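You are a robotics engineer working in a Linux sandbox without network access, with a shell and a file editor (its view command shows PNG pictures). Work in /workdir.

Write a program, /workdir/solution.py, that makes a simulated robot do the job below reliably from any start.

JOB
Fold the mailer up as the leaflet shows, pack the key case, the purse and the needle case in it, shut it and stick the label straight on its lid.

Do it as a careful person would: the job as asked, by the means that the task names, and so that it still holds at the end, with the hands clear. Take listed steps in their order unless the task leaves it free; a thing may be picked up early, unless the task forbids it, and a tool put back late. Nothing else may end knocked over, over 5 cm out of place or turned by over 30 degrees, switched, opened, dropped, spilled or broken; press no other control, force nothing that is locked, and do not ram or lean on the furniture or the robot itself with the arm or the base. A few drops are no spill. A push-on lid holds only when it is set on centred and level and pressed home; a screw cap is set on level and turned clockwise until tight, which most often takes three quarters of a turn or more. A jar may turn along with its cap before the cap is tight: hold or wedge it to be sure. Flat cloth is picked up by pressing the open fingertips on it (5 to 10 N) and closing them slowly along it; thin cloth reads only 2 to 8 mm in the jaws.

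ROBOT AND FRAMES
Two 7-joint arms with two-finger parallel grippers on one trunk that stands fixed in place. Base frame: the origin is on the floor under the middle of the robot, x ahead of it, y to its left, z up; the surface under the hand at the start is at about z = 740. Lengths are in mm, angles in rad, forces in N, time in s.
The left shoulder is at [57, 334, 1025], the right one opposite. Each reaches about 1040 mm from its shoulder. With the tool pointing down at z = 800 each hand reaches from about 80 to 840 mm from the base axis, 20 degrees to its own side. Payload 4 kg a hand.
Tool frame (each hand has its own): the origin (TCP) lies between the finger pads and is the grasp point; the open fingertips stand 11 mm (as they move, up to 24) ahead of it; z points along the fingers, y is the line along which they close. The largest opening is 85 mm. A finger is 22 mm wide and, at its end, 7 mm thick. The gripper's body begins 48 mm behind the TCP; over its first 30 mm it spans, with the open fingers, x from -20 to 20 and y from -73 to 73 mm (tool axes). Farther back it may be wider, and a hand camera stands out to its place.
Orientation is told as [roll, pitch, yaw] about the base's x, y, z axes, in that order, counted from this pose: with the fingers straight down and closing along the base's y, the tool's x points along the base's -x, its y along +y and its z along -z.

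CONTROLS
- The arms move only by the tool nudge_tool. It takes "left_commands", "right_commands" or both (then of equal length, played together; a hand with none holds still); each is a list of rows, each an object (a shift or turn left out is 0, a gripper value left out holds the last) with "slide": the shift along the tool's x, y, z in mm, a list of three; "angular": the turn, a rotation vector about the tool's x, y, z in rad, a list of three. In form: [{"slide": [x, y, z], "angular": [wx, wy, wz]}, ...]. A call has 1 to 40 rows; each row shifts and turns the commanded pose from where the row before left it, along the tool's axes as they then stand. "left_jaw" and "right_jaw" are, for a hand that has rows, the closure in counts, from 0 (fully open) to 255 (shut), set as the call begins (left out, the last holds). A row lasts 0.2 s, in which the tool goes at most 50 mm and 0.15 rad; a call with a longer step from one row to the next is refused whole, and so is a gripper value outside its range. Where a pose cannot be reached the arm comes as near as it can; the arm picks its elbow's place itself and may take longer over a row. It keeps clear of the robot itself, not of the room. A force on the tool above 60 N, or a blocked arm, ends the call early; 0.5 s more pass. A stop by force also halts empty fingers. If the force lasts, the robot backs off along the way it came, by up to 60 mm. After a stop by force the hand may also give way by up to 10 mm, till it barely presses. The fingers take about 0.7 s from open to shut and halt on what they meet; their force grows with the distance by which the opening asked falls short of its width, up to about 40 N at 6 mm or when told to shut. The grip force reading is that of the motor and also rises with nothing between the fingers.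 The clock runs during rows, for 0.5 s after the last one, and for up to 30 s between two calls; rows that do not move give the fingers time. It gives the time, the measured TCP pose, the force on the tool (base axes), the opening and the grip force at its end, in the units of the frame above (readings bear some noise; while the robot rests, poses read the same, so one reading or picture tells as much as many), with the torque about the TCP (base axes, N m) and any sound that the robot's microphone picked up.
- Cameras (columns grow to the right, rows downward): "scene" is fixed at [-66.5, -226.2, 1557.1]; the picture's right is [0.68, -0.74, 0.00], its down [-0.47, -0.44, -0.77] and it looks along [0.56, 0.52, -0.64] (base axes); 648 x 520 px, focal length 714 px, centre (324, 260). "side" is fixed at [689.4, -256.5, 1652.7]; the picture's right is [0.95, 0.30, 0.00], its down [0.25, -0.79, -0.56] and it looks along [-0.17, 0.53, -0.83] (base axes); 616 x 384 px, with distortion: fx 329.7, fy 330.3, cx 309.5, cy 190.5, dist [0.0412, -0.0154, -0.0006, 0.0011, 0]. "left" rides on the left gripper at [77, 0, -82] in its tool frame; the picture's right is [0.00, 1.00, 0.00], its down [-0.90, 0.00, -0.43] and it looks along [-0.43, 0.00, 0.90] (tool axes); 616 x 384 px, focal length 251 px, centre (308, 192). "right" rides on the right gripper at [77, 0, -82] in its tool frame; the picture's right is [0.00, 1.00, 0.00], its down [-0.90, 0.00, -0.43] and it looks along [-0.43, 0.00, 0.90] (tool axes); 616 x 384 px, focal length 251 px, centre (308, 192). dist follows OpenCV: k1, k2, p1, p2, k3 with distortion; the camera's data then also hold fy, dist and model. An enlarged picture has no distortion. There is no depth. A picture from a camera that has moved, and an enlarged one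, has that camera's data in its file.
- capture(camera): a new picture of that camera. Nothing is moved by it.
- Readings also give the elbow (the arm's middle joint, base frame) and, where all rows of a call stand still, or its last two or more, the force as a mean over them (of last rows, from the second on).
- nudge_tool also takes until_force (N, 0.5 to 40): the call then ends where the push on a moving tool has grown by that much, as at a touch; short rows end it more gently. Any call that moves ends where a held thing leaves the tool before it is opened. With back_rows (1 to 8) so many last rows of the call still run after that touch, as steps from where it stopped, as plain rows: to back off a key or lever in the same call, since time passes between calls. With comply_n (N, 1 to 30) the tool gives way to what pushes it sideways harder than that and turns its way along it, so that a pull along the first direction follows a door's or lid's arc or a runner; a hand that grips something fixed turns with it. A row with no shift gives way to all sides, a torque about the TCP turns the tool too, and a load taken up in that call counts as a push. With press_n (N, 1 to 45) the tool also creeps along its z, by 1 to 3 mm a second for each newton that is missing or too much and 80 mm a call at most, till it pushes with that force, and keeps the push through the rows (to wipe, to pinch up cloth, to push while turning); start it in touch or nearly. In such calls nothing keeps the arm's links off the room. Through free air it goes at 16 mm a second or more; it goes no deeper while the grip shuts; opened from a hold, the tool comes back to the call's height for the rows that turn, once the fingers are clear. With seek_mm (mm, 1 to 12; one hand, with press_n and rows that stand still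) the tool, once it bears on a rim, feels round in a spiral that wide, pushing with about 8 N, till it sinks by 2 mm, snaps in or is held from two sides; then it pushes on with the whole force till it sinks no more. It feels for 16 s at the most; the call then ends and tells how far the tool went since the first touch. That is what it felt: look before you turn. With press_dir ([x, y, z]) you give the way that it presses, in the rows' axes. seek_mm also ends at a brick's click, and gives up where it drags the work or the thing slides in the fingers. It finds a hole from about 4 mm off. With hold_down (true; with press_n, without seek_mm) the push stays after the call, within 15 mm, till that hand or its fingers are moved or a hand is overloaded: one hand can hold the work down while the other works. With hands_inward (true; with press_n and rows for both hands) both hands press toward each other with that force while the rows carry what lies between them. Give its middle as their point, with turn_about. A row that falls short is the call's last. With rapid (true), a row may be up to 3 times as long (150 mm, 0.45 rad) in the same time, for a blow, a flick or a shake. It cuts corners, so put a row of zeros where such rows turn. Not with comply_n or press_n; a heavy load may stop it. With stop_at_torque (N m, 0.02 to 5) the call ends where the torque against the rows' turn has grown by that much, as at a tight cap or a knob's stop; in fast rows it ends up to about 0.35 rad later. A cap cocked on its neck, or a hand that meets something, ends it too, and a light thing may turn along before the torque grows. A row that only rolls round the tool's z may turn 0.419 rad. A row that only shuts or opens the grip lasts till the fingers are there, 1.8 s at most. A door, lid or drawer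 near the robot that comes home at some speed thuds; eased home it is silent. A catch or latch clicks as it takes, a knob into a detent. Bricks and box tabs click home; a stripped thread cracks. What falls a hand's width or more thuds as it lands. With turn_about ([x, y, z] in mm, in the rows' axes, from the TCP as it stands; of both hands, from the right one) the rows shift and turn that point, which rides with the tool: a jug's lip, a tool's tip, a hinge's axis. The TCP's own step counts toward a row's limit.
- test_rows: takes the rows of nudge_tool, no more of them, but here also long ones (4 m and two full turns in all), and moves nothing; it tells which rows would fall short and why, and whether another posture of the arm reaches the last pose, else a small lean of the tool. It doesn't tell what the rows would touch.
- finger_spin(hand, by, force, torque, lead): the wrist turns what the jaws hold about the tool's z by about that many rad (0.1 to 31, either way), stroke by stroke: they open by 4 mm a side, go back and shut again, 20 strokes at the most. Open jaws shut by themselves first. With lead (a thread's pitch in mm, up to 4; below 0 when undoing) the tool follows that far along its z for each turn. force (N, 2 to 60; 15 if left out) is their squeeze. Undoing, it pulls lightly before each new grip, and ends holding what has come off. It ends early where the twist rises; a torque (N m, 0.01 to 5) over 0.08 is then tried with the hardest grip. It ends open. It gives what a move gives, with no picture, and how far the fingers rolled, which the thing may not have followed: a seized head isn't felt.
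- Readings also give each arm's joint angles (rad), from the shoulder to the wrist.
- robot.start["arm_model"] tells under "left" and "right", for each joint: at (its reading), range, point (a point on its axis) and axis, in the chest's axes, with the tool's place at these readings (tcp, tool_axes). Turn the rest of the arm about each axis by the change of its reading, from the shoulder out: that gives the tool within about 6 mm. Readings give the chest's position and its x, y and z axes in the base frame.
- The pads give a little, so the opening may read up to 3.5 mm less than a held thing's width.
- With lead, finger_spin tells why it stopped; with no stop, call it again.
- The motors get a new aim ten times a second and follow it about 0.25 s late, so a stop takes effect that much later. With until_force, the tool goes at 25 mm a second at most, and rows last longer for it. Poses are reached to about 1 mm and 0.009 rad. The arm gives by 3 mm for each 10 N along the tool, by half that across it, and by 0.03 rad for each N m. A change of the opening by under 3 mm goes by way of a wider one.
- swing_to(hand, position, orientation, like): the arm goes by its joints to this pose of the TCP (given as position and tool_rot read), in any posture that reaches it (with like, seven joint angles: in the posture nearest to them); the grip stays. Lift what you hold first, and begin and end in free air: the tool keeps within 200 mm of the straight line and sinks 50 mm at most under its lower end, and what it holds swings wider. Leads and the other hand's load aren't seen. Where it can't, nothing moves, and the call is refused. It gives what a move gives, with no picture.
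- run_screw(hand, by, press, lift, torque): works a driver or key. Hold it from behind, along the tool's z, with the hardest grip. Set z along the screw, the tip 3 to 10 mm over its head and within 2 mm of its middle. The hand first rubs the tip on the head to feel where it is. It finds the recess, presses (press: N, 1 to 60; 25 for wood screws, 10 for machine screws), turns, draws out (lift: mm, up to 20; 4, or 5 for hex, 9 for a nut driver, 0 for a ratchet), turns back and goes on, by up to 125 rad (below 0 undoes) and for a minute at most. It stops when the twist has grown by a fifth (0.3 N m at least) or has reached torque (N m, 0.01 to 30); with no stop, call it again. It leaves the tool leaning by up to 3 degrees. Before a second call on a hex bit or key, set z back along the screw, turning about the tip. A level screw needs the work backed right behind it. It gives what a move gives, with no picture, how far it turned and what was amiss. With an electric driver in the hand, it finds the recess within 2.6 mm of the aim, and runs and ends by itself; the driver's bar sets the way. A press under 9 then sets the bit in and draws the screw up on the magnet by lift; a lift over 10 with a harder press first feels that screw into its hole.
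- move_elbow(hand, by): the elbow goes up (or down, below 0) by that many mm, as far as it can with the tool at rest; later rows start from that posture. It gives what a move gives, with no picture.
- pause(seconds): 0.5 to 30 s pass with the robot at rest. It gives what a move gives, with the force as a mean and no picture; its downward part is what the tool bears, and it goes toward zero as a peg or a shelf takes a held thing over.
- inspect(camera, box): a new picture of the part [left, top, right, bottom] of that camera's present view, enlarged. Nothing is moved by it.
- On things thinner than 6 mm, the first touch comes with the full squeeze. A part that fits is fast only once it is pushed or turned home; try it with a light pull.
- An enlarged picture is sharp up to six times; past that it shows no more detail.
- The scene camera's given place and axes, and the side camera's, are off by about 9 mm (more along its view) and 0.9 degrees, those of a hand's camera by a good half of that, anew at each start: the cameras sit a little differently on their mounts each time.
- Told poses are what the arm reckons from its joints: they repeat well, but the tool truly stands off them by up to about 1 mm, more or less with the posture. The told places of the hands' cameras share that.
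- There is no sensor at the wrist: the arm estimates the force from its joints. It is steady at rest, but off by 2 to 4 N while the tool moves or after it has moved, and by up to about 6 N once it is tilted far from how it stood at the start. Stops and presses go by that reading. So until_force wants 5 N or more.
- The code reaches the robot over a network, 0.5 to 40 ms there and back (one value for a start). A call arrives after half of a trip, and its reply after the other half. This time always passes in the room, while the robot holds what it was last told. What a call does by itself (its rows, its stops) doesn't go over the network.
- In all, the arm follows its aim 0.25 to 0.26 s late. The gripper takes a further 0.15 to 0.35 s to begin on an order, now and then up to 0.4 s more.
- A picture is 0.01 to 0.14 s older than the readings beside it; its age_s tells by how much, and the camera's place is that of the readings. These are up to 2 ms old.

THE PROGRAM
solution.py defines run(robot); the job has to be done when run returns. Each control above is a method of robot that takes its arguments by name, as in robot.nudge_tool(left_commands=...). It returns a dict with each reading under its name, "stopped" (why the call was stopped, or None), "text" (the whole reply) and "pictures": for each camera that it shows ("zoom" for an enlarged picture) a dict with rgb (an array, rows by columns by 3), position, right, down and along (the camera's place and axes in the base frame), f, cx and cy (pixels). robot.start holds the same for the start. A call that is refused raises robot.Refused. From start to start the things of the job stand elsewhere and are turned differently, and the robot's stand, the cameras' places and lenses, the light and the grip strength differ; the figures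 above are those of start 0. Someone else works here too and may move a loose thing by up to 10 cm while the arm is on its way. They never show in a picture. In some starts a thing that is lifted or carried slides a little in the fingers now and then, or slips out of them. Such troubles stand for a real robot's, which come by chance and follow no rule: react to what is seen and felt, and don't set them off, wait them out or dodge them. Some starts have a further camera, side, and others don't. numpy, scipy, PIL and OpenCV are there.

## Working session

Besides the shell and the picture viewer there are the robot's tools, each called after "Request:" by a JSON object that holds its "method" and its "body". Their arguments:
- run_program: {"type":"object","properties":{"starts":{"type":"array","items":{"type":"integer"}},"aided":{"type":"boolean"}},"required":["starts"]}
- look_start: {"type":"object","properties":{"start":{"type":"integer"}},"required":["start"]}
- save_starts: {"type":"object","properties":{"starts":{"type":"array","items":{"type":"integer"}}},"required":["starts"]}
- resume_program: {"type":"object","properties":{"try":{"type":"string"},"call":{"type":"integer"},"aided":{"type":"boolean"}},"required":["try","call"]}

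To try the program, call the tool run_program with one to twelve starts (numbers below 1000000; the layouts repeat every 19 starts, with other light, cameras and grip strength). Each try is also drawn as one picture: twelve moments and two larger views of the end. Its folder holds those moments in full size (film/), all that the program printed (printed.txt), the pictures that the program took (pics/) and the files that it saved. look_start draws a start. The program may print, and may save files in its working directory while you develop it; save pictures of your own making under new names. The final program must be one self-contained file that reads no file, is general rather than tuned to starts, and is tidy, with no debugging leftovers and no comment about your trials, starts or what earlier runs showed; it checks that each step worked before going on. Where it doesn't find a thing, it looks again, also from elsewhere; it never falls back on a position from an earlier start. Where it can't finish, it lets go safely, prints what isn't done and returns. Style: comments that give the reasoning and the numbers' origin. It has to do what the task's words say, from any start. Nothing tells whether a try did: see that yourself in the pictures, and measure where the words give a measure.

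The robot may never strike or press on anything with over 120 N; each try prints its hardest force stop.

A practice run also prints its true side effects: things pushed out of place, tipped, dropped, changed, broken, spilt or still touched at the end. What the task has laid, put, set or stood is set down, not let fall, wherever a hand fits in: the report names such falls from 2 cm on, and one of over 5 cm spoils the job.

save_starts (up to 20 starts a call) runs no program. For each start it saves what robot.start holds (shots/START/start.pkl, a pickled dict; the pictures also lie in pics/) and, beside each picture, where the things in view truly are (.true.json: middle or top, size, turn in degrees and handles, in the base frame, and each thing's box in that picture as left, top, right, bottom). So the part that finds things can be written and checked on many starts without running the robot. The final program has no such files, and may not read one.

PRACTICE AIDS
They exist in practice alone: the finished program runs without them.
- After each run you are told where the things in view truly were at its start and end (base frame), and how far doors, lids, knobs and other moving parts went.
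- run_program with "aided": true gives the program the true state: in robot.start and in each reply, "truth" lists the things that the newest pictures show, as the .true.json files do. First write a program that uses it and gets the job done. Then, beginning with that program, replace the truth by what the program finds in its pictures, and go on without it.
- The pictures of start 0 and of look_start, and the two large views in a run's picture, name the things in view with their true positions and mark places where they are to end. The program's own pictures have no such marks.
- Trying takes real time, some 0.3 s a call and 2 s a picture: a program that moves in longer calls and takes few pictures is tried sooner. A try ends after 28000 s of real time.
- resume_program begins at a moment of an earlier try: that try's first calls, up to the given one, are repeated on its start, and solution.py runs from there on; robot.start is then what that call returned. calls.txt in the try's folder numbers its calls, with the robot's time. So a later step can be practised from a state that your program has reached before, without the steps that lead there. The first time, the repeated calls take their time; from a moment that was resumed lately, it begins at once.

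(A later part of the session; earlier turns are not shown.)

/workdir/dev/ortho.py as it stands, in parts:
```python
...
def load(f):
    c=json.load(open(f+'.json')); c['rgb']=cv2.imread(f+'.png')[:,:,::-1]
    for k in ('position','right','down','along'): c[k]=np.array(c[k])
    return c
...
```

```bash
cd /workdir && cat > tmp/j1.py <<'E'
import pickle,sys,numpy as np
np.set_printoptions(precision=0,suppress=True,linewidth=220)
t=pickle.load(open(sys.argv[1]+'/trace.pkl','rb')); a,b=int(sys.argv[2]),int(sys.argv[3]); h=sys.argv[4] if len(sys.argv)>4 else 'right'
last=None
for n,name,r,k in t:
    if a<=n<=b:
        q=np.array(r[h+'_joint angles'])
        if last is not None and np.abs(q-last).max()<0.03: continue
        last=q
        print('#%d t%.1f %s p%s r%s el%s q%s %s'%(n,r['t'],name[:5],np.array(r[h+'_position']),np.degrees(r[h+'_tool_rot']),np.array(r[h+'_elbow']),np.round(q,2).tolist(),(r['stopped'] or '')[:30]))
E
for a in "57 445 485" "64 503 540" "65 497 535" "66 468 500" "71 496 532"; do set -- $a; echo "## $1"; python tmp/j1.py runs/070_start$1 $2 $3; done; cat dev/kin.py | head -80
```

```text
## 57
#445 t822.7 nudge p[553. -14. 933.] r[  0. -10.  83.] el[ 270. -167. 1351.] q[0.68, 0.68, 0.35, 1.29, -0.41, 1.14, -1.94] 
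#450 t828.8 nudge p[553. -14. 933.] r[ -4.  -9. 106.] el[ 289. -205. 1355.] q[0.52, 0.67, 0.05, 1.28, -0.2, 1.1, -1.69] 
#451 t829.8 nudge p[553. -15. 934.] r[ -9.  -4. 150.] el[ 336. -278. 1338.] q[0.21, 0.74, -0.55, 1.27, 0.26, 1.11, -1.24] 
#452 t831.4 move_ p[553. -14. 933.] r[ -9.  -4. 150.] el[ 303. -228. 1353.] q[0.42, 0.68, -0.14, 1.28, -0.06, 1.09, -1.03] 
#453 t832.5 nudge p[553. -14. 933.] r[  -9.    3. -167.] el[ 352. -296. 1326.] q[0.14, 0.78, -0.72, 1.25, 0.4, 1.14, -0.57] 
#454 t834.3 move_ p[553. -14. 933.] r[  -9.    3. -167.] el[ 307. -234. 1352.] q[0.39, 0.68, -0.19, 1.27, -0.02, 1.1, -0.29] 
#455 t835.5 nudge p[553. -14. 933.] r[  -4.    9. -123.] el[ 357. -301. 1322.] q[0.12, 0.8, -0.76, 1.25, 0.44, 1.15, 0.17] 
#456 t837.1 move_ p[553. -13. 933.] r[  -4.    9. -123.] el[ 318. -251. 1348.] q[0.32, 0.7, -0.34, 1.27, 0.09, 1.1, 0.4] 
#457 t838.6 nudge p[553. -14. 933.] r[  6.   8. -57.] el[ 403. -344. 1268.] q[-0.01, 0.97, -1.19, 1.25, 0.81, 1.3, 1.08] 
#458 t840.5 nudge p[556. -43. 952.] r[ 37.   3. -56.] el[ 303. -404. 1361.] q[-0.26, 0.66, -1.1, 1.91, 1.32, 0.52, 0.52] 
#459 t842.9 move_ p[555. -42. 953.] r[ 37.   3. -56.] el[ 240. -325. 1405.] q[0.06, 0.45, -0.55, 1.92, 0.64, 0.22, 1.08] 
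#460 t845.2 nudge p[562. -70. 917.] r[ 68.  -2. -58.] el[ 304. -211. 1346.] q[0.48, 0.7, 0.09, 2.42, 0.16, -1.17, 1.54] 
#463 t847.4 nudge p[589. -52. 843.] r[ 68.  -2. -58.] el[ 364. -175. 1271.] q[0.49, 0.94, 0.09, 2.29, 0.13, -1.29, 1.54] 
#464 t849.3 nudge p[617. -36. 830.] r[ 68.  -2. -58.] el[ 369. -168. 1259.] q[0.5, 0.98, 0.09, 2.18, 0.12, -1.21, 1.53] 
#466 t855.0 nudge p[632. -26. 851.] r[ 28.  -4. -56.] el[ 312. -216. 1342.] q[0.44, 0.72, -0.09, 1.62, 0.25, 0.32, 1.48] 
#468 t858.6 nudge p[606. -44. 919.] r[ 33.  -4. -56.] el[ 260. -254. 1387.] q[0.39, 0.54, -0.13, 1.77, 0.25, 0.27, 1.48] 
#475 t868.3 nudge p[568. 128. 922.] r[ 54.  -9. -86.] el[  59.   28. 1246.] q[1.6, 1.0, 1.0, 1.53, 0.11, 0.4, 0.52] 
#476 t870.6 nudge p[543. 250. 857.] r[  88.   -0. -101.] el[ 37.  83. 948.] q[1.65, 1.74, 1.41, 0.8, 0.09, 1.04, -0.25] 
#481 t878.7 nudge p[541. 248. 833.] r[  58.   -3. -102.] el[  78.   87. 1081.] q[1.55, 1.42, 1.08, 0.83, -0.06, 1.0, 0.12] 
#484 t883.2 nudge p[544. 247. 839.] r[  52.   -3. -101.] el[ 100.   81. 1106.] q[1.49, 1.36, 1.02, 0.8, -0.09, 1.03, 0.2] 
#485 t884.7 nudge p[524. 252. 854.] r[  52.   -3. -101.] el[  83.   81. 1113.] q[1.54, 1.35, 1.05, 0.82, -0.12, 1.06, 0.21] 
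## 64
#503 t915.3 nudge p[567. -23. 934.] r[  0. -10.  86.] el[ 279. -163. 1343.] q[0.67, 0.71, 0.4, 1.25, -0.45, 1.18, -1.85] 
#508 t920.8 nudge p[567. -23. 933.] r[ -4.  -9. 109.] el[ 297. -201. 1348.] q[0.52, 0.69, 0.1, 1.24, -0.24, 1.14, -1.59] 
#509 t921.9 nudge p[568. -24. 934.] r[ -9.  -4. 153.] el[ 340. -275. 1335.] q[0.22, 0.75, -0.49, 1.22, 0.21, 1.13, -1.12] 
#510 t922.9 move_ p[568. -23. 933.] r[ -9.  -4. 153.] el[ 332. -263. 1339.] q[0.26, 0.73, -0.4, 1.22, 0.14, 1.13, -1.08] 
#511 t923.9 nudge p[568. -23. 934.] r[  -9.    4. -162.] el[ 383. -327. 1295.] q[0.03, 0.89, -0.96, 1.21, 0.61, 1.23, -0.59] 
#512 t925.8 move_ p[567. -23. 933.] r[  -9.    4. -162.] el[ 330. -260. 1340.] q[0.27, 0.73, -0.38, 1.22, 0.12, 1.12, -0.28] 
#513 t926.8 nudge p[568. -22. 934.] r[  -4.    9. -118.] el[ 381. -325. 1296.] q[0.04, 0.88, -0.94, 1.21, 0.59, 1.23, 0.19] 
#514 t928.8 move_ p[568. -23. 933.] r[  -4.    9. -118.] el[ 323. -250. 1343.] q[0.32, 0.72, -0.29, 1.23, 0.05, 1.12, 0.55] 
#515 t929.9 nudge p[567. -23. 933.] r[  4.   9. -72.] el[ 374. -318. 1305.] q[0.06, 0.86, -0.87, 1.21, 0.52, 1.2, 1.02] 
#516 t931.4 nudge p[512. -17. 952.] r[ 36.   4. -71.] el[ 218. -288. 1413.] q[0.3, 0.4, -0.52, 1.97, 1.14, 0.4, 0.17] 
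#517 t934.9 nudge p[461.  -9. 917.] r[ 68.  -0. -73.] el[ 242. -122. 1342.] q[0.87, 0.72, -0.27, 2.44, 2.32, 1.31, -1.44] 
#520 t937.0 nudge p[492.   0. 844.] r[ 68.  -0. -73.] el[ 294.  -77. 1266.] q[0.84, 0.96, -0.21, 2.34, 2.46, 1.41, -1.53] 
#521 t938.9 nudge p[523.  10. 831.] r[ 68.  -0. -73.] el[ 311.  -83. 1256.] q[0.79, 0.99, -0.18, 2.26, 2.52, 1.35, -1.5] 
#523 t944.9 nudge p[540.  16. 852.] r[ 28.   0. -73.] el[ 283. -203. 1358.] q[0.54, 0.66, -0.28, 1.78, 1.0, 0.44, 0.28] 
#525 t949.3 nudge p[508.   6. 919.] r[ 33.  -0. -73.] el[ 223. -229. 1399.] q[0.58, 0.48, -0.27, 1.89, 1.01, 0.46, 0.22] 
#532 t959.8 nudge p[532. 151. 922.] r[ 57.  -3. -88.] el[ 142.  -33. 1311.] q[1.32, 0.82, 0.28, 1.57, 1.24, 0.73, -0.49] 
#533 t961.5 nudge p[547. 238. 858.] r[ 88.   0. -94.] el[  99.   84. 1089.] q[1.49, 1.41, 0.49, 1.08, 1.31, 1.11, -0.86] 
#537 t964.5 nudge p[548. 236. 857.] r[ 88.   0. -96.] el[ 104.   84. 1085.] q[1.48, 1.42, 0.48, 1.04, 1.28, 1.14, -0.82] 
#538 t969.0 nudge p[547. 235. 834.] r[ 58.   0. -95.] el[ 172.   40. 1192.] q[1.29, 1.16, 0.2, 1.09, 1.07, 0.94, -0.45] 
## 65
#497 t887.6 nudge p[587.  -3. 934.] r[  0. -10.  87.] el[ 312. -185. 1329.] q[0.54, 0.76, 0.14, 1.11, -0.28, 1.21, -1.98] 
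#502 t893.2 nudge p[588.  -3. 933.] r[ -3. -10. 108.] el[ 333. -222. 1327.] q[0.4, 0.77, -0.16, 1.09, -0.04, 1.19, -1.76] 
#503 t894.6 nudge p[587.  -3. 934.] r[-10.  -2. 170.] el[ 402. -312. 1269.] q[0.08, 0.96, -1.01, 1.08, 0.67, 1.31, -1.09] 
#504 t896.9 move_ p[587.  -2. 934.] r[-10.  -2. 170.] el[ 336. -228. 1326.] q[0.37, 0.78, -0.22, 1.09, -0.0, 1.19, -0.7] 
#505 t897.9 nudge p[588.  -3. 935.] r[  -9.    6. -149.] el[ 382. -291. 1292.] q[0.14, 0.89, -0.79, 1.07, 0.48, 1.25, -0.26] 
#506 t900.0 move_ p[587.  -2. 934.] r[  -9.    5. -149.] el[ 326. -210. 1328.] q[0.44, 0.77, -0.08, 1.09, -0.11, 1.2, 0.09] 
#507 t900.8 nudge p[586.  -1. 934.] r[  -6.    8. -128.] el[ 345. -242. 1322.] q[0.32, 0.79, -0.35, 1.09, 0.1, 1.19, 0.32] 
#508 t902.1 nudge p[587.  -2. 934.] r[  5.   9. -65.] el[ 418. -324. 1246.] q[0.04, 1.03, -1.18, 1.08, 0.82, 1.38, 1.01] 
#509 t903.5 nudge p[563.   9. 953.] r[ 36.   2. -65.] el[ 302. -325. 1369.] q[0.05, 0.62, -0.89, 1.79, 1.27, 0.61, 0.32] 
#510 t905.1 move_ p[563.  10. 953.] r[ 36.   2. -65.] el[ 250. -274. 1396.] q[0.32, 0.5, -0.45, 1.8, 0.92, 0.38, 0.56] 
#511 t909.1 nudge p[544.  23. 917.] r[ 68.  -3. -68.] el[  19.   75. 1131.] q[1.7, 1.3, 1.4, 2.28, 0.34, -0.85, 0.14] 
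#514 t911.8 nudge p[574.  36. 845.] r[ 68.  -3. -68.] el[  47.   90. 1049.] q[1.63, 1.5, 1.3, 2.16, 0.18, -0.86, 0.1] 
#515 t914.4 nudge p[605.  44. 831.] r[ 68.  -3. -69.] el[  72.   90. 1040.] q[1.57, 1.52, 1.28, 2.06, 0.17, -0.81, 0.09] 
#517 t920.0 nudge p[621.  54. 851.] r[ 28.  -9. -64.] el[ 184.    5. 1247.] q[1.24, 1.0, 1.03, 1.48, 2.14, -0.66, -1.08] 
#519 t924.4 nudge p[593.  36. 918.] r[ 34.  -8. -65.] el[ 136.  -22. 1301.] q[1.36, 0.84, 1.1, 1.65, 2.15, -0.58, -1.02] 
#526 t934.3 nudge p[569. 170. 922.] r[ 56. -10. -90.] el[  20.   86. 1076.] q[1.7, 1.43, 1.61, 1.31, 2.28, -0.8, -2.09] 
#527 t936.6 move_ p[569. 170. 922.] r[ 56. -10. -90.] el[  47.   59. 1184.] q[1.63, 1.17, 1.14, 1.31, 3.03, -0.62, -2.57] 
#528 t939.0 nudge p[553. 259. 857.] r[  88.   -0. -103.] el[ 96.  53. 853.] q[1.52, 1.98, 2.33, 0.64, 2.24, -1.29, -3.06] 
#532 t942.2 nudge p[556. 258. 858.] r[  88.   -0. -103.] el[112.  50. 850.] q[1.48, 1.99, 2.47, 0.6, 2.13, -1.35, -3.06] 
#533 t947.3 nudge p[554. 257. 834.] r[  58.   -5. -102.] el[137.  69. 914.] q[1.42, 1.83, 2.49, 0.66, 1.62, -1.48, -2.66] 
## 66
#468 t846.4 nudge p[573. -18. 933.] r[ -0. -10.  87.] el[ 280. -146. 1333.] q[0.72, 0.74, 0.5, 1.21, -0.52, 1.23, -1.8] 
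#473 t852.8 nudge p[574. -18. 933.] r[ -6.  -8. 129.] el[ 315. -219. 1340.] q[0.43, 0.72, -0.07, 1.18, -0.11, 1.16, -1.33] 
#474 t853.9 nudge p[575. -18. 933.] r[-10.  -1. 171.] el[ 361. -290. 1316.] q[0.15, 0.82, -0.66, 1.17, 0.35, 1.18, -0.9] 
#475 t855.3 move_ p[574. -17. 933.] r[-10.  -1. 171.] el[ 336. -255. 1334.] q[0.28, 0.75, -0.37, 1.18, 0.11, 1.15, -0.74] 
#476 t856.5 nudge p[574. -18. 932.] r[  -8.    6. -147.] el[ 385. -318. 1292.] q[0.06, 0.9, -0.92, 1.17, 0.58, 1.24, -0.3] 
#477 t858.5 move_ p[574. -18. 933.] r[  -8.    6. -147.] el[ 329. -244. 1337.] q[0.33, 0.74, -0.28, 1.18, 0.04, 1.14, 0.04] 
#478 t860.0 nudge p[574. -18. 933.] r[  2.  10. -83.] el[ 403. -336. 1269.] q[0.01, 0.96, -1.11, 1.17, 0.74, 1.31, 0.71] 
#479 t861.5 nudge p[574. -34. 952.] r[ 35.   6. -82.] el[ 281. -316. 1383.] q[0.1, 0.56, -0.76, 1.81, 1.22, 0.63, 0.06] 
#480 t862.8 move_ p[574. -35. 953.] r[ 35.   6. -82.] el[ 250. -283. 1398.] q[0.27, 0.49, -0.48, 1.82, 1.03, 0.49, 0.19] 
#481 t865.7 nudge p[578. -51. 916.] r[ 68.   3. -82.] el[ 289. -166. 1338.] q[0.64, 0.74, -0.18, 2.25, 2.46, 1.13, -1.42] 
#484 t867.7 nudge p[610. -46. 843.] r[ 68.   3. -82.] el[ 344. -137. 1268.] q[0.61, 0.96, -0.15, 2.14, 2.56, 1.22, -1.49] 
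#485 t869.6 nudge p[642. -41. 830.] r[ 68.   3. -82.] el[ 359. -142. 1254.] q[0.58, 1.0, -0.14, 2.05, 2.59, 1.16, -1.46] 
#487 t875.1 nudge p[660. -41. 852.] r[ 29.   9. -86.] el[ 262.  -92. 1307.] q[0.89, 0.83, 0.69, 1.6, 2.15, -0.48, -1.24] 
#489 t878.7 nudge p[628. -40. 919.] r[ 33.   8. -85.] el[ 201. -103. 1350.] q[1.04, 0.68, 0.8, 1.72, 2.21, -0.44, -1.28] 
#496 t888.8 nudge p[580. 127. 921.] r[ 57.   5. -83.] el[  49.   35. 1234.] q[1.62, 1.04, 1.12, 1.72, 1.99, -0.1, -1.57] 
#497 t891.2 move_ p[580. 127. 921.] r[ 57.   5. -83.] el[  62.   24. 1252.] q[1.59, 0.99, 1.03, 1.72, 2.84, -0.04, -2.37] 
#498 t897.4 nudge p[549. 238. 888.] r[ 81.   1. -82.] el[ 10.  29. 811.] q[1.75, 2.09, 2.17, 1.43, 1.66, -0.76, -2.28] 
## 71
#496 t885.2 nudge p[574. -24. 933.] r[  0. -10.  87.] el[ 314. -225. 1343.] q[0.41, 0.71, -0.08, 1.2, -0.12, 1.14, -2.04] 
#501 t891.1 nudge p[573. -23. 933.] r[ -7.  -8. 131.] el[ 362. -298. 1316.] q[0.13, 0.82, -0.7, 1.19, 0.37, 1.18, -1.61] 
#502 t892.9 move_ p[573. -24. 933.] r[ -7.  -8. 131.] el[ 320. -235. 1342.] q[0.37, 0.72, -0.16, 1.2, -0.05, 1.14, -1.34] 
#503 t894.0 nudge p[574. -24. 934.] r[-10.  -1. 174.] el[ 365. -303. 1313.] q[0.11, 0.83, -0.74, 1.18, 0.41, 1.19, -0.88] 
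#504 t895.6 move_ p[573. -24. 933.] r[-10.  -1. 173.] el[ 326. -245. 1340.] q[0.33, 0.73, -0.26, 1.2, 0.02, 1.14, -0.64] 
#505 t896.7 nudge p[574. -24. 933.] r[  -8.    6. -144.] el[ 374. -313. 1305.] q[0.08, 0.85, -0.83, 1.19, 0.49, 1.21, -0.18] 
#506 t898.6 move_ p[573. -24. 933.] r[  -8.    6. -144.] el[ 324. -243. 1341.] q[0.34, 0.73, -0.23, 1.2, 0.0, 1.14, 0.12] 
#507 t900.0 nudge p[574. -23. 932.] r[  2.  10. -79.] el[ 398. -337. 1275.] q[0.0, 0.95, -1.08, 1.18, 0.71, 1.29, 0.81] 
#508 t901.5 nudge p[528. -34. 952.] r[ 35.   8. -77.] el[ 246. -322. 1402.] q[0.08, 0.47, -0.75, 1.96, 1.25, 0.49, 0.02] 
#509 t903.2 move_ p[528. -34. 952.] r[ 35.   8. -77.] el[ 200. -272. 1417.] q[0.43, 0.37, -0.26, 1.97, 0.9, 0.3, 0.3] 
#510 t907.4 nudge p[487. -43. 915.] r[ 69.   5. -76.] el[  92.  -10. 1296.] q[1.49, 0.86, 0.79, 2.51, -0.33, -0.98, 0.88] 
#513 t909.3 nudge p[519. -34. 842.] r[ 69.   5. -76.] el[ 139.   40. 1208.] q[1.38, 1.11, 0.69, 2.4, -0.36, -1.09, 0.77] 
#514 t911.2 nudge p[550. -25. 830.] r[ 68.   5. -76.] el[ 160.   40. 1199.] q[1.32, 1.14, 0.7, 2.3, -0.33, -1.04, 0.78] 
#516 t916.8 nudge p[568. -25. 851.] r[ 29.  13. -82.] el[ 276. -215. 1367.] q[0.51, 0.62, -0.05, 1.88, 0.43, 0.1, 0.69] 
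#518 t920.4 nudge p[535. -25. 920.] r[ 34.  12. -81.] el[ 199. -221. 1407.] q[0.69, 0.43, 0.1, 1.99, 0.45, 0.12, 0.62] 
#525 t930.8 nudge p[541. 144. 922.] r[ 61.   7. -78.] el[  38.   15. 1265.] q[1.66, 0.95, 0.98, 1.85, -0.41, -0.15, 0.88] 
#526 t934.5 nudge p[544. 229. 857.] r[ 88.   0. -76.] el[  22.   85. 1080.] q[1.68, 1.43, 0.83, 1.52, -1.44, -0.68, 1.65] 
#530 t937.7 nudge p[544. 227. 857.] r[ 88.   0. -78.] el[  24.   85. 1082.] q[1.67, 1.42, 0.82, 1.5, -1.51, -0.7, 1.72] 
#531 t943.0 nudge p[543. 228. 834.] r[ 59.   8. -80.] el[  99.   43. 1216.] q[1.48, 1.09, 0.61, 1.52, -1.69, -0.33, 2.13] 
import numpy as np,pickle,json,glob
from scipy.spatial.transform import Rotation as Rot
R0=np.diag([-1.,1,-1])
def rv(w):
    t=np.linalg.norm(w)
    if t<1e-12: return np.eye(3)
    k=w/t; K=np.array([[0,-k[2],k[1]],[k[2],0,-k[0]],[-k[1],k[0],0]]); return np.eye(3)+np.sin(t)*K+(1-np.cos(t))*K@K
class Arm:
    def __init__(s,m,chest):
        s.q0=np.array(m['at']); s.pt=np.array(m['point'])+chest; s.ax=np.array(m['axis']); s.ax/=np.linalg.norm(s.ax,axis=1)[:,None]
        s.tcp=np.array(m['tcp'])+chest; s.R=Rot.from_matrix(np.array(m['tool_axes']).T).as_matrix(); s.lim=np.array(m['range']); s.q=s.q0.copy()
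    def fk(s,q):
        R=np.eye(3); t=np.zeros(3); P=[];A=[]
        for i in range(7):
            p=R@s.pt[i]+t; a=R@s.ax[i]; P.append(p);A.append(a)
            Q=rv(a*(q[i]-s.q0[i])); R=Q@R; t=Q@(t-p)+p
        return R@s.tcp+t,R@s.R,np.array(P),np.array(A)
    def ik(s,p,R,q=None,it=30):
        q=(s.q if q is None else q).copy()
        for k in range(it):
            x,Q,P,A=s.fk(q); e=np.r_[(p-x)/300,Rot.from_matrix(R@Q.T).as_rotvec()]
            if np.abs(e).max()<2e-4 and k>2: break
            J=np.vstack([np.cross(A,x-P).T/300,A.T]); free=np.ones(7)
            for _ in range(3):
                Jf=J*free; Ji=Jf.T@np.linalg.inv(Jf@Jf.T+1e-4*np.eye(6)); n=np.zeros(7); n[2]=-.1*q[2] if k<3 else 0
                dq=Ji@e+(np.eye(7)-Ji@Jf)@(n*free); dq*=min(1,.3/np.abs(dq).max().clip(1e-9))
                bad=((q+dq<s.lim[:,0])&(q<=s.lim[:,0]+1e-6))|((q+dq>s.lim[:,1])&(q>=s.lim[:,1]-1e-6))
                if not (bad&(free>0)).any(): break
                free[bad]=0
            q=np.clip(q+dq*free,s.lim[:,0],s.lim[:,1])
        x,Q,P,A=s.fk(q); return q,np.linalg.norm(p-x),Rot.from_matrix(R@Q.T).magnitude()
def hand_boxes(w):
    "centre, half size, rotation in the tool frame for opening w"
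    I=np.eye(3); y=w/2+5.5; s=(y-13.2+12.4)/66.6; tip=24-66.6*(1-np.sqrt(1-min(((w/2-1.5+13.2-0)/66.6),.99)**2))*0
    tip=24-13*(w/85)**2.2; B=[]
    for g in(-1,1):
        B.append(([0,g*(w/2+3.2),tip-18.5],[11,3.2,18.5],I)); B.append(([0,g*(w/2+9.5),tip-24],[7,3.2,17.5],I))
        def link(a,b,hx,hy):
            a=np.array([0,g*a[0],a[1]]);b=np.array([0,g*b[0],b[1]]); z=b-a; L=np.linalg.norm(z); z=z/L; x=np.array([1.,0,0]); B.append(((a+b)/2,[hx,hy,L/2+hy*.8],np.stack([x,np.cross(z,x),z],1)))
        f=w/85
        link((w/2+6,tip-44),(w/2+25,tip-51),13,6.5)
        link((w/2+25,tip-51),(54+8*f,-64-24*f),14,6.5)
        link((w/2+6+4,tip-44-14*(1-f)-8*f),(13,-77),19.5,5.5)
    B+=[([0,0,-78],[12,40,28],I),([0,0,-140],[36,36,36],I),([-42.5,0,-103],[11.5,17,19],I),([81,0,-100],[13,14,13],rv(np.array([0,-.44,0]))),([54,0,-120],[20,6,5],rv(np.array([0,-.44,0]))),([56,0,-153],[22,45,13],I),([0,0,-245],[42,42,70],I)]
    return [(np.array(c,float),np.array(h,float),R) for c,h,R in B]
_G=np.array([[a,b,c] for a in(-1,0,1) for b in(-1,0,1) for c in(-1,-.5,0,.5,1)])
def hand_pts(w): return np.vstack([c+(_G*h)@R.T for c,h,R in hand_boxes(w)])
def hand_dist(P,p,R,w):
    L=(P-p)@R; d=1e9
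    for c,h,Q in hand_boxes(w): d=min(d,np.linalg.norm(np.maximum(np.abs((L-c)@Q)-h,0),axis=1).min())
    return d
class Refused(Exception): pass
class Fake:
    "kinematics only"
    Refused=Refused
    def __init__(s,n):
        s.start=pickle.load(open(f'/workdir/shots/{n}/start.pkl','rb')); T={}
        for f in glob.glob(f'/workdir/shots/{n}/pics/*.true.json'):
            for t in json.load(open(f))['things']: T[t['name']]=t
        s.start['truth']=list(T.values()); s.H=('left','right'); s.t=0; s.n=0
        s.arm={h:Arm(s.start['arm_model'][h],np.array(s.start['chest position'])) for h in s.H}
        s.cmd={h:s.arm[h].fk(s.arm[h].q)[:2] for h in s.H}; s.w={h:85. for h in s.H}
    def reply(s):
        r={'stopped':None,'text':'','t':s.t,'truth':s.start['truth'],'pictures':dict(s.start['pictures'],zoom=s.start['pictures']['scene'])}
        for h in s.H:
            p,R=s.cmd[h]; r.update({h+'_elbow':list(s.arm[h].fk(s.arm[h].q)[2][3]),h+'_position':list(p),h+'_tool_rot':list(Rot.from_matrix(R@R0.T).as_euler('xyz')),h+'_contact_force':[0,0,0],h+'_grip_width':s.w[h],h+'_joint angles':list(s.arm[h].q),h+'_wrist_torque':[0,0,0],h+'_grasp_force':0})
        return r
    def nudge_tool(s,**k):
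        s.n+=1; bad={}; dm=1e9
        for h in s.H:
            if h+'_jaw' in k and h+'_commands' in k: s.w[h]=max(0,85.3-.336*k[h+'_jaw'])
        N=len(k.get('left_commands') or k.get('right_commands'))
        for i in range(N):
            for h in s.H:
                if h+'_commands' not in k: continue
                r=k[h+'_commands'][i]; p,R=s.cmd[h]; p=p+R@np.array(r.get('slide',[0,0,0.])); R=R@rv(np.array(r.get('angular',[0,0,0.]),float)); s.cmd[h]=p,R
                a=s.arm[h]; a.q,e,g=a.ik(p,R)
                if (e>2 or g>.02) and h not in bad: bad[h]=(i,round(e),round(g,2),np.round(a.q,2))
            p,R=s.cmd['left']; dm=min(dm,hand_dist(p+hand_pts(s.w['left'])@R.T,*s.cmd['right'],s.w['right']))
        if bad: print('!! call',s.n,'short',bad)
```

```bash
cd /workdir && sed -n 80,140p dev/kin.py; cat dev/sweep.py; cat dev/tail.py; python -c "
import pickle;s=pickle.load(open('shots/0/start.pkl','rb'));print(s['arm_model']['right']['range'])"
```

```text
        if bad: print('!! call',s.n,'short',bad)
        if dm<20: print('!! call',s.n,'hands %.0f mm apart'%dm)
        s.t+=.2*N+.5; return s.reply()
    def pause(s,seconds): s.t+=seconds; return s.reply()
    def capture(s,camera): return s.reply()
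    def inspect(s,camera,box): return s.reply()
"Runs the folding steps on the kinematic robot with nominal angles; records hand sweeps and reach."
import sys,glob,io,contextlib,pickle; sys.path[:0]=['/workdir/dev']
exec(''.join(open(f).read() for f in sorted(glob.glob('/workdir/src/*.py'))))
import kin
np.set_printoptions(precision=1,suppress=True,linewidth=200)
class Rob(kin.Fake):
    def __init__(s,ik=True):
        super().__init__(12); s.log=[]; s.bad=[]; s.tag=''; s.ik=ik; s.places=[]
    def reply(s):
        r=super().reply(); r['text']='heard: click'
        for h in s.H: r[h+'_grip_width']=max(s.w[h],2.7)
        return r
    def nudge_tool(s,**k):
        hs=[h for h in s.H if h+'_commands' in k]
        for h in hs:
            if h+'_jaw' in k: s.w[h]=max(0,85.3-.336*k[h+'_jaw'])
        for i in range(len(k[hs[0]+'_commands'])):
            for h in hs:
                r=k[h+'_commands'][i]; p,R=s.cmd[h]; sl=np.array(r.get('slide',[0,0,0.])); an=np.array(r.get('angular',[0,0,0.]),float)
                assert np.linalg.norm(sl)<=50 and (np.linalg.norm(an)<=.15 or np.linalg.norm(an[:2])<1e-4 and abs(an[2])<.419),(s.tag,sl,an)
                if not(sl.any() or an.any()): continue
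                p=p+R@sl; R=R@kin.rv(an); s.cmd[h]=p,R
                if s.ik:
                    a=s.arm[h]; a.q,e,g=a.ik(p,R)
                    if e>1.5 or g>.015: s.bad.append((s.tag,h,e,g,[j+1 for j in range(7) if min(a.q[j]-a.lim[j,0],a.lim[j,1]-a.q[j])<1e-3],p))
            s.log.append((s.tag,{h:(*s.cmd[h],s.w[h]) for h in s.H})); s.t+=.2; s.places.append((*s.job.mailer.centre[:2],s.job.mailer.yaw))
        s.t+=.5; return s.reply()
    def move_elbow(s,hand,by): return s.reply()
    def swing_to(s,hand,position,orientation,like):
        R=Rotation.from_euler('xyz',orientation).as_matrix()@kin.R0; s.cmd[hand]=np.array(position),R; a=s.arm[hand]; a.q=a.ik(np.array(position),R,np.array(like))[0]; return s.reply()
NOM={'front':(14,87),'flap':(14,67),'back':(60,82),'lid':(36,90)}
class Dry(Job):
    def view(s,h): return None
    def look(s,*a,**k): pass
    def held_label(s,e): return e
    def measure(s,hand,name,low,high,**k):
        s.mailer.angles[name]=a=(14 if high==40 else 65 if name=='flap' else 87 if 'ear' in name or name=='front' else 40 if 'outer' in name else 67 if name=='flap' else (60 if low==0 else 82) if name=='back' else 36 if high<80 else 90); return a
    def pick(s,name,leans):
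        if s.plan and name in s.plan['items']:
            g=grips(Place(*s.plan['items'][name]),25)[0]; s.arms.go({'left':[raised(g,110),raised(g,60),g,raised(g,30)]},jaws={'left':ITEMS[name][1]}); s.carried=name; return 25
        s.arms.go({'left':[s.mailer.out((-330,0,130,0,-25,90)),s.mailer.out((-330,0,32,0,-25,90))]},jaws={'left':ITEMS[name][1]}); s.carried=name; return 25
    def tagged(name):
        def f(s,*a,**k):
            was=s.arms.robot.tag; s.arms.robot.tag=name+''.join('_'+x for x in a if isinstance(x,str)); getattr(Job,name)(s,*a,**k); s.arms.robot.tag=was
        return f
    ear,true_wall,side_wall,lock,raise_lid,slide=map(tagged,'ear true_wall side_wall lock raise_lid slide'.split())
    def label_lid(s):
        if s.plan:
            s.label=Place(*s.plan['lab'],815); s.room=Room(s.plan['H'],s.plan['edge'],s.label); s.arms.robot.tag='peel'; seq=iter([1,1,0,1,1]); globals().update(fit_label=lambda *a,**k:next(seq),find_label=lambda *a:None); k=s.peel(); s.arms.robot.tag='stick'; s.stick(k); return
        s.arms.go({'right':[s.mailer.out(label_pose(30,0)+vec(200,-60,180,0,0,0))]}); s.stick(0)
fit_mailer=fit_shifted=find_item=lambda *a,**k:None
mosaic=lambda *a:(np.ones(9999),1)
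fit_label=lambda *a,**k:1
def dry(x,y,yaw=-90,B=(510,235,-94),C=(600,240),ik=True,plan=None):
    r=Rob(ik); j=Dry(r); j.plan=plan; j.shutting=Place(*C,B[2]); j.mailer=Mailer(x,y,yaw); j.packing=Place(*B); r.job=j
    j.arms.go({h:[vec(*p)] for h,p in SURVEY[1].items()}); j.arms.go({'right':[vec(450,-60,1050,0,0,0)],'left':[vec(x+90,y,1010,-25,0,0)]}); r.log=[]; r.places=[]
    for name,f in j.steps()[2:]: r.tag=f.__name__; f()
    return r
if __name__=='__main__':
    for a in sys.argv[1:]:
        P=pickle.load(open('/workdir/tmp/plans.pkl','rb'))[int(a)] if a.isdigit() else None
        r=dry(*P['A'],P['B'],P['C'],plan=P) if P else dry(*eval(a)); B={}
        if P:
            lab=Place(*P['lab']); D={}; O={}; F=distances(P['H'])
            for tag,hs in r.log:
                for h,(p,R,w) in hs.items():
                    q=p+kin.hand_pts(w)@R.T
                    if tag!='peel' or h=='left':
                        l=lab.local(q); e=np.abs(l-[0,25,37.5])-[60,71,37.5]; D[tag]=min(D.get(tag,999),int((np.linalg.norm(np.maximum(e,0),axis=1)+np.minimum(e.max(1),0)).min()))
                    c=np.int32((q[:,:2]-GRID[0,0])/CELL).clip(0,[239,359]); z=q[(F[c[:,1],c[:,0]]<0)&(q[:,0]>P['edge']+200),2]
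                    if len(z): O[tag+h[0]]=min(O.get(tag+h[0],999),int(z.min()-740))
            print(a,'feeder',{k:v for k,v in D.items() if v<12},'over',{k:v for k,v in O.items() if v<140})
        for tag,h,e,g,J,p in r.bad:
            if e+g*100>B.get((tag,h),(0,))[0]: B[tag,h]=(e+g*100,'%s %s %.0fmm %.2f J%s at%s'%(tag,h[0],e,g,J,p.astype(int)))
        if len(sys.argv)==2 and not P:
            D={}
            for tag,hs in r.log[::2]:
                (p,R,w),(q,Q,v)=hs['left'],hs['right']; d=min(kin.hand_dist(p+kin.hand_pts(w)@R.T,q,Q,v),kin.hand_dist(q+kin.hand_pts(v)@Q.T,p,R,w)); D[tag]=min(D.get(tag,999),round(d))
            print(D)
        print(a,'t%.0f'%r.t,' | '.join(v[1] for v in B.values()),flush=True)


# =========================================================================== development harness
import pickle, time, traceback, base64
np.set_printoptions(precision=1, suppress=True, linewidth=200)
TRUE = {n: 'mailer ' + {'front': 'front wall', 'back': 'back wall', 'flap': 'tuck flap'}.get(n, n.replace('outer', 'outer wall').replace('inner', 'inner wall').replace('top', 'wall top').replace('wing', 'lid wing')) for n in PANELS if n != 'bottom'}
LIM = np.array([3.05, 2.2, 3.05, 2.53, 3.05, 2.03, 3.05])
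LOG = open('log.txt', 'w', buffering=1)
def log(*a): print(*a, file=LOG)
short = lambda n: ''.join(w[0] for w in n.split()) if ' ' in n else n


class Spy:
    def __init__(s, robot, n=0):
        s._r, s.start, s.Refused, s.n, s.T, s.new, s.t, s.trace = robot, robot.start, robot.Refused, n, {}, {}, 0, []
        s.take(robot.start)

    def take(s, r):
        t = r.get('truth') or []
        s.new = {x['name']: x for x in (t['things'] if isinstance(t, dict) else t)}
        s.T.update(s.new)

    def __getattr__(s, name):
        def call(**k):
            s.n += 1
            try: r = getattr(s._r, name)(**k)
            except s.Refused as e:
                log('  #%d REFUSED %s' % (s.n, str(e)[:300])); raise
            if name in ('capture', 'inspect'): s.take(r)
            s.t = r.get('t', s.t)
            if name == 'test_rows' and 'short' in r['text']: log('  #%d test of %d rows: %s' % (s.n, len(k['left_commands']), r['text'][:160]))
            if name == 'swing_to': log('  #%d swing %s %.0f s from %s to %s' % (s.n, k['hand'], r['t'] - s.trace[-1][2]['t'], np.round(s.trace[-1][2][k['hand'] + '_joint angles'], 1).tolist(), np.round(r[k['hand'] + '_joint angles'], 1).tolist()))
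            if name != 'capture' and 'left_position' in r:
                s.trace.append((s.n, name, {a: b for a, b in r.items() if a not in ('pictures', 'truth')}, {a: b for a, b in k.items() if 'commands' not in a}))
                for h in HANDS:
                    q = np.array(r[h + '_joint angles'])
                    if (h + '_commands' in k) and ((LIM - np.abs(q)).min() < 0.02 or q[3] < 0.05): log('  #%d limit %s %s' % (s.n, h, np.round(q, 2).tolist()))
                if r['stopped'] and 'as much as was asked' not in r['stopped']: log('  #%d STOP %s' % (s.n, r['stopped'][:110]))
                for l in r['text'].split('\n'):
                    if 'short by' in l or re.search('click|thud|crack|sound', l): log('  #%d %s' % (s.n, l[:200]))
            return r
        return call


def true_mailer(T):
    P, Q = [], []
    for n, (par, pt, way, _) in PANELS.items():
        if par == 'bottom' and TRUE[n] in T: P.append(pt); Q.append(T[TRUE[n]]['pivot'][:2])
    if 'mailer' in T: P.append((0, 0)); Q.append(T['mailer']['centre'][:2])
    if len(P) < 2: return None
    P, Q = np.array(P, float), np.array(Q); p, q = P - P.mean(0), Q - Q.mean(0)
    a = np.degrees(np.arctan2((p[:, 0] * q[:, 1] - p[:, 1] * q[:, 0]).sum(), (p * q).sum()))
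    if 'mailer' in T and len(P) < 4: a = T['mailer']['yaw']
    m = Mailer(*(Q.mean(0) - turn_z(a)[:2, :2] @ P.mean(0)), a)
    m.angles = {n: T[k]['now'] for n, k in TRUE.items() if k in T}
    return m


class Dev(Job):
    FALLBACK = False

    def __init__(s, robot):
        super().__init__(robot); s.spy = robot; s.records = []; s.tag = ''

    def view(s, hand):
        v = s.last = super().view(hand); m = s.mailer
        s.records.append(dict(n=s.spy.n, hand=hand, tag=s.tag, w=s.arms.width(hand), mount=v.camera.mount.copy(), table=v.camera.table, truth=s.spy.new,
                              belief=m and (*m.centre[:2], m.yaw, dict(m.angles)), poses={h: s.arms.pose(h) for h in HANDS}, widths={h: s.arms.width(h) for h in HANDS}))
        return v

    def report(s, what, names=(), fallback=True):
        m, t = s.mailer, true_mailer(s.spy.new)
        s.records[-1].update(what=what, after=(*m.centre[:2], m.yaw, dict(m.angles)))
        if t is None:
            return log('#%d t%.0f %s %s' % (s.spy.n, s.spy.t, s.tag, what[0]), m.centre[:2], '%.1f' % m.yaw, *['%s=%.0f' % (short(n), m.angles[n]) for n in names])
        d = t.local(m.centre)[:2]; dy = wrap(m.yaw - t.yaw)
        off = {n: m.angles[n] - a for n, a in t.angles.items()}
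        bad = np.hypot(*d) > 5 or abs(dy) > 2 or any(abs(off.get(n, 0)) > 8 for n in names)
        log('#%d t%.0f %s %s at %s %.0f err %s %.1f' % (s.spy.n, s.spy.t, s.tag, what[0], t.centre[:2].round().astype(int), t.yaw, d, dy),
            *['%s=%.0f(%.0f)' % (short(n), m.angles[n], t.angles.get(n, np.nan)) for n in names], '|',
            *['%s %.0f(%.0f)' % (short(n), m.angles[n], t.angles[n]) for n, o in off.items() if abs(o) > 6 and n not in names],
            *(['tilt', s.spy.new['mailer']['tilt']] if s.spy.new.get('mailer', {}).get('tilt') else []), 'q%.2f' % (agreement(m, s.last) / max(1, card_edges(m, s.last, 2)[4].all(1).sum())), '<<< BAD' if bad else '')
        if bad and s.FALLBACK and fallback:
            m.centre, m.yaw = t.centre, t.yaw; m.angles.update(t.angles)

    def look(s, *a, **k):
        super().look(*a, **k); s.report(('look', a, k), [n for n in k if n in PANELS])

    def measure(s, hand, name, *a, **k):
        super().measure(hand, name, *a, **k); s.report(('measure', (hand, name, *a), k), [name] + [n for n in k if n in PANELS]); return s.mailer.angles[name]

    def find_blank_again(s):
        super().find_blank_again(); s.report(('blank',))

    def things(s, what, names):
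        for n in names:
            p, t = s.label if n == 'label' else s.items[n], s.spy.new.get(n)
            if t: log('#%d t%.0f %s %s true %s %s tilt %s err %s %.0f' % (s.spy.n, s.spy.t, what, n, t['centre'], t['yaw'], t['tilt'], p.centre[:2] - t['centre'][:2], wrap(p.yaw - t['yaw'], 180)))

    def survey(s):
        super().survey(); s.spy.new = s.spy.T; s.report(('survey',)); s.things('survey', [*ITEMS, 'label'])
        log('edge', s.room.edge, 'mounts', *[c.mount for c in s.cameras.values()])

    def drag(s, path):
        log('drag to', path[-1].centre[:2], '%.0f' % path[-1].yaw, 'B', s.packing.centre[:2], s.packing.yaw, 'C', s.shutting.centre[:2]); super().drag(path)

    def pick(s, name, leans):
        r = super().pick(name, leans); s.things('picked lean %s spin %.0f w%.1f' % (r, s.arms.aim['left'][5], s.arms.width('left')), [name]); return r

    def find_label_again(s):
        super().find_label_again(); s.things('again', ['label'])

    def pack(s, name, *a):
        def spy_find(n, v, g=GRID, level=0.0, f=find_item):
            p = f(n, v, g, level); t = s.spy.new.get(n)
            if level: log('  held', n, p and (s.mailer.local(p.centre)[:2], wrap(p.yaw - s.mailer.yaw, 180)), 'true', t and s.mailer.local(vec(*t['centre'])))
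            return p
        real = find_item; globals()['find_item'] = spy_find
        try: super().pack(name, *a)
        finally: globals()['find_item'] = real
        s.report(('look', ('left',), {'back': 2}), ['back']); t = s.spy.new.get(name)
        if t: log('packed', name, s.mailer.local(vec(*t['centre'])), 'yaw', wrap(t['yaw'] - s.mailer.yaw, 180), 'tilt', t['tilt'])

    def held_label(s, e):
        p = super().held_label(e); t = s.spy.new.get('label')
        if t: log('held label: seen', e.local(p.centre), '%.1f' % wrap(p.yaw - e.yaw), 'true', e.local(vec(*t['centre'])), '%.1f' % wrap(t['yaw'] - e.yaw), 'tilt', t['tilt'])
        return p

    def calibrate(s):
        was = [c.mount.copy() for c in s.cameras.values()]; super().calibrate(); s.report(('calibrate',))
        log('mount change', *[np.round(c.mount - w, 2).tolist() for c, w in zip(s.cameras.values(), was)])

    def stick(s, *a):
        s.things('peeled', ['label']); log('askew', a)
        try: super().stick(*a)
        finally:
            t, m = s.spy.new.get('label'), true_mailer(s.spy.new)
            if t and m: log('label on lid', m.local(vec(*t['centre'])), 'yaw %.1f' % wrap(t['yaw'] - m.yaw), 'tilt', t['tilt'], t['foot_top_z'])

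    def state(s):
        d = {k: v for k, v in vars(s).items() if k not in ('arms', 'spy', 'records', 'last')}
        flat = lambda o: ('@', type(o).__name__, {k: flat(v) for k, v in vars(o).items()}) if type(o).__name__ in ('Camera', 'Mailer', 'Place', 'Room') else {k: flat(v) for k, v in o.items()} if isinstance(o, dict) else o
        return dict(job=flat(d), aim=s.arms.aim, n=s.spy.n)

    def restore(s, state):
        def build(o):
            if isinstance(o, tuple) and len(o) == 3 and isinstance(o[0], str) and o[0] == '@':
                x = object.__new__(globals()[o[1]]); vars(x).update({k: build(v) for k, v in o[2].items()}); return x
            return {k: build(v) for k, v in o.items()} if isinstance(o, dict) else o
        vars(s).update(build(state['job'])); s.arms.aim = state['aim']; s.spy.n = state['n']


def _tagged(name):
    def f(s, *a, **k):
        was, s.tag = s.tag, name + ''.join('_' + x for x in a if isinstance(x, str)).replace(' ', '_')
        try: return getattr(Job, name)(s, *a, **k)
        finally: s.tag = was
    return f
for _n in ('ear', 'side_wall', 'raise_lid', 'peel'): setattr(Dev, _n, _tagged(_n))


def dev_run(robot, until=None, state=None, first=None, extra=None, cls=None):
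    import zlib
    spy = Spy(robot); job = (cls or Dev)(spy); t0 = time.time()
    steps = job.steps(); names = [f.__name__ for _, f in steps]
    if state: job.restore(pickle.loads(zlib.decompress(base64.b64decode(state))))
    try:
        for (_, step), name in list(zip(steps, names))[names.index(first) if first else 0:]:
            if name == until: break
            job.tag = name
            open('state_%s.txt' % name, 'wb').write(base64.b64encode(zlib.compress(pickle.dumps(job.state()))))
            log('== %s #%d t%.0f real %.0f' % (name, spy.n, spy.t, time.time() - t0))
            step()
        if extra: extra(job)
        print('OK t%.0f real %.0f' % (spy.t, time.time() - t0)); log('OK t%.0f real %.0f' % (spy.t, time.time() - t0))
    except (Failed, robot.Refused) as e:
        print('FAILED in', job.tag, e); log('FAILED #%d t%.0f' % (spy.n, spy.t), job.tag, e, [l.split(', in ')[1].split()[0] + ':' + re.search(r'line (\d+)', l)[1] for l in traceback.format_tb(e.__traceback__) if ', in ' in l][1:])
        for c in ('scene', *HANDS): spy.capture(camera=c)
        log({short(n): spy.T[k]['now'] for n, k in TRUE.items() if k in spy.T})
        job.withdraw()
    except Exception:
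        log(traceback.format_exc()); print(traceback.format_exc()[-400:])
    finally:
        pickle.dump(job.records, open('records.pkl', 'wb')); pickle.dump(spy.trace, open('trace.pkl', 'wb'))
[[-3.05433, 3.05433], [-2.19911, 2.19911], [-3.05433, 3.05433], [0.03491, 2.53073], [-3.05433, 3.05433], [-2.04204, 2.04204], [-3.05433, 3.05433]]
```

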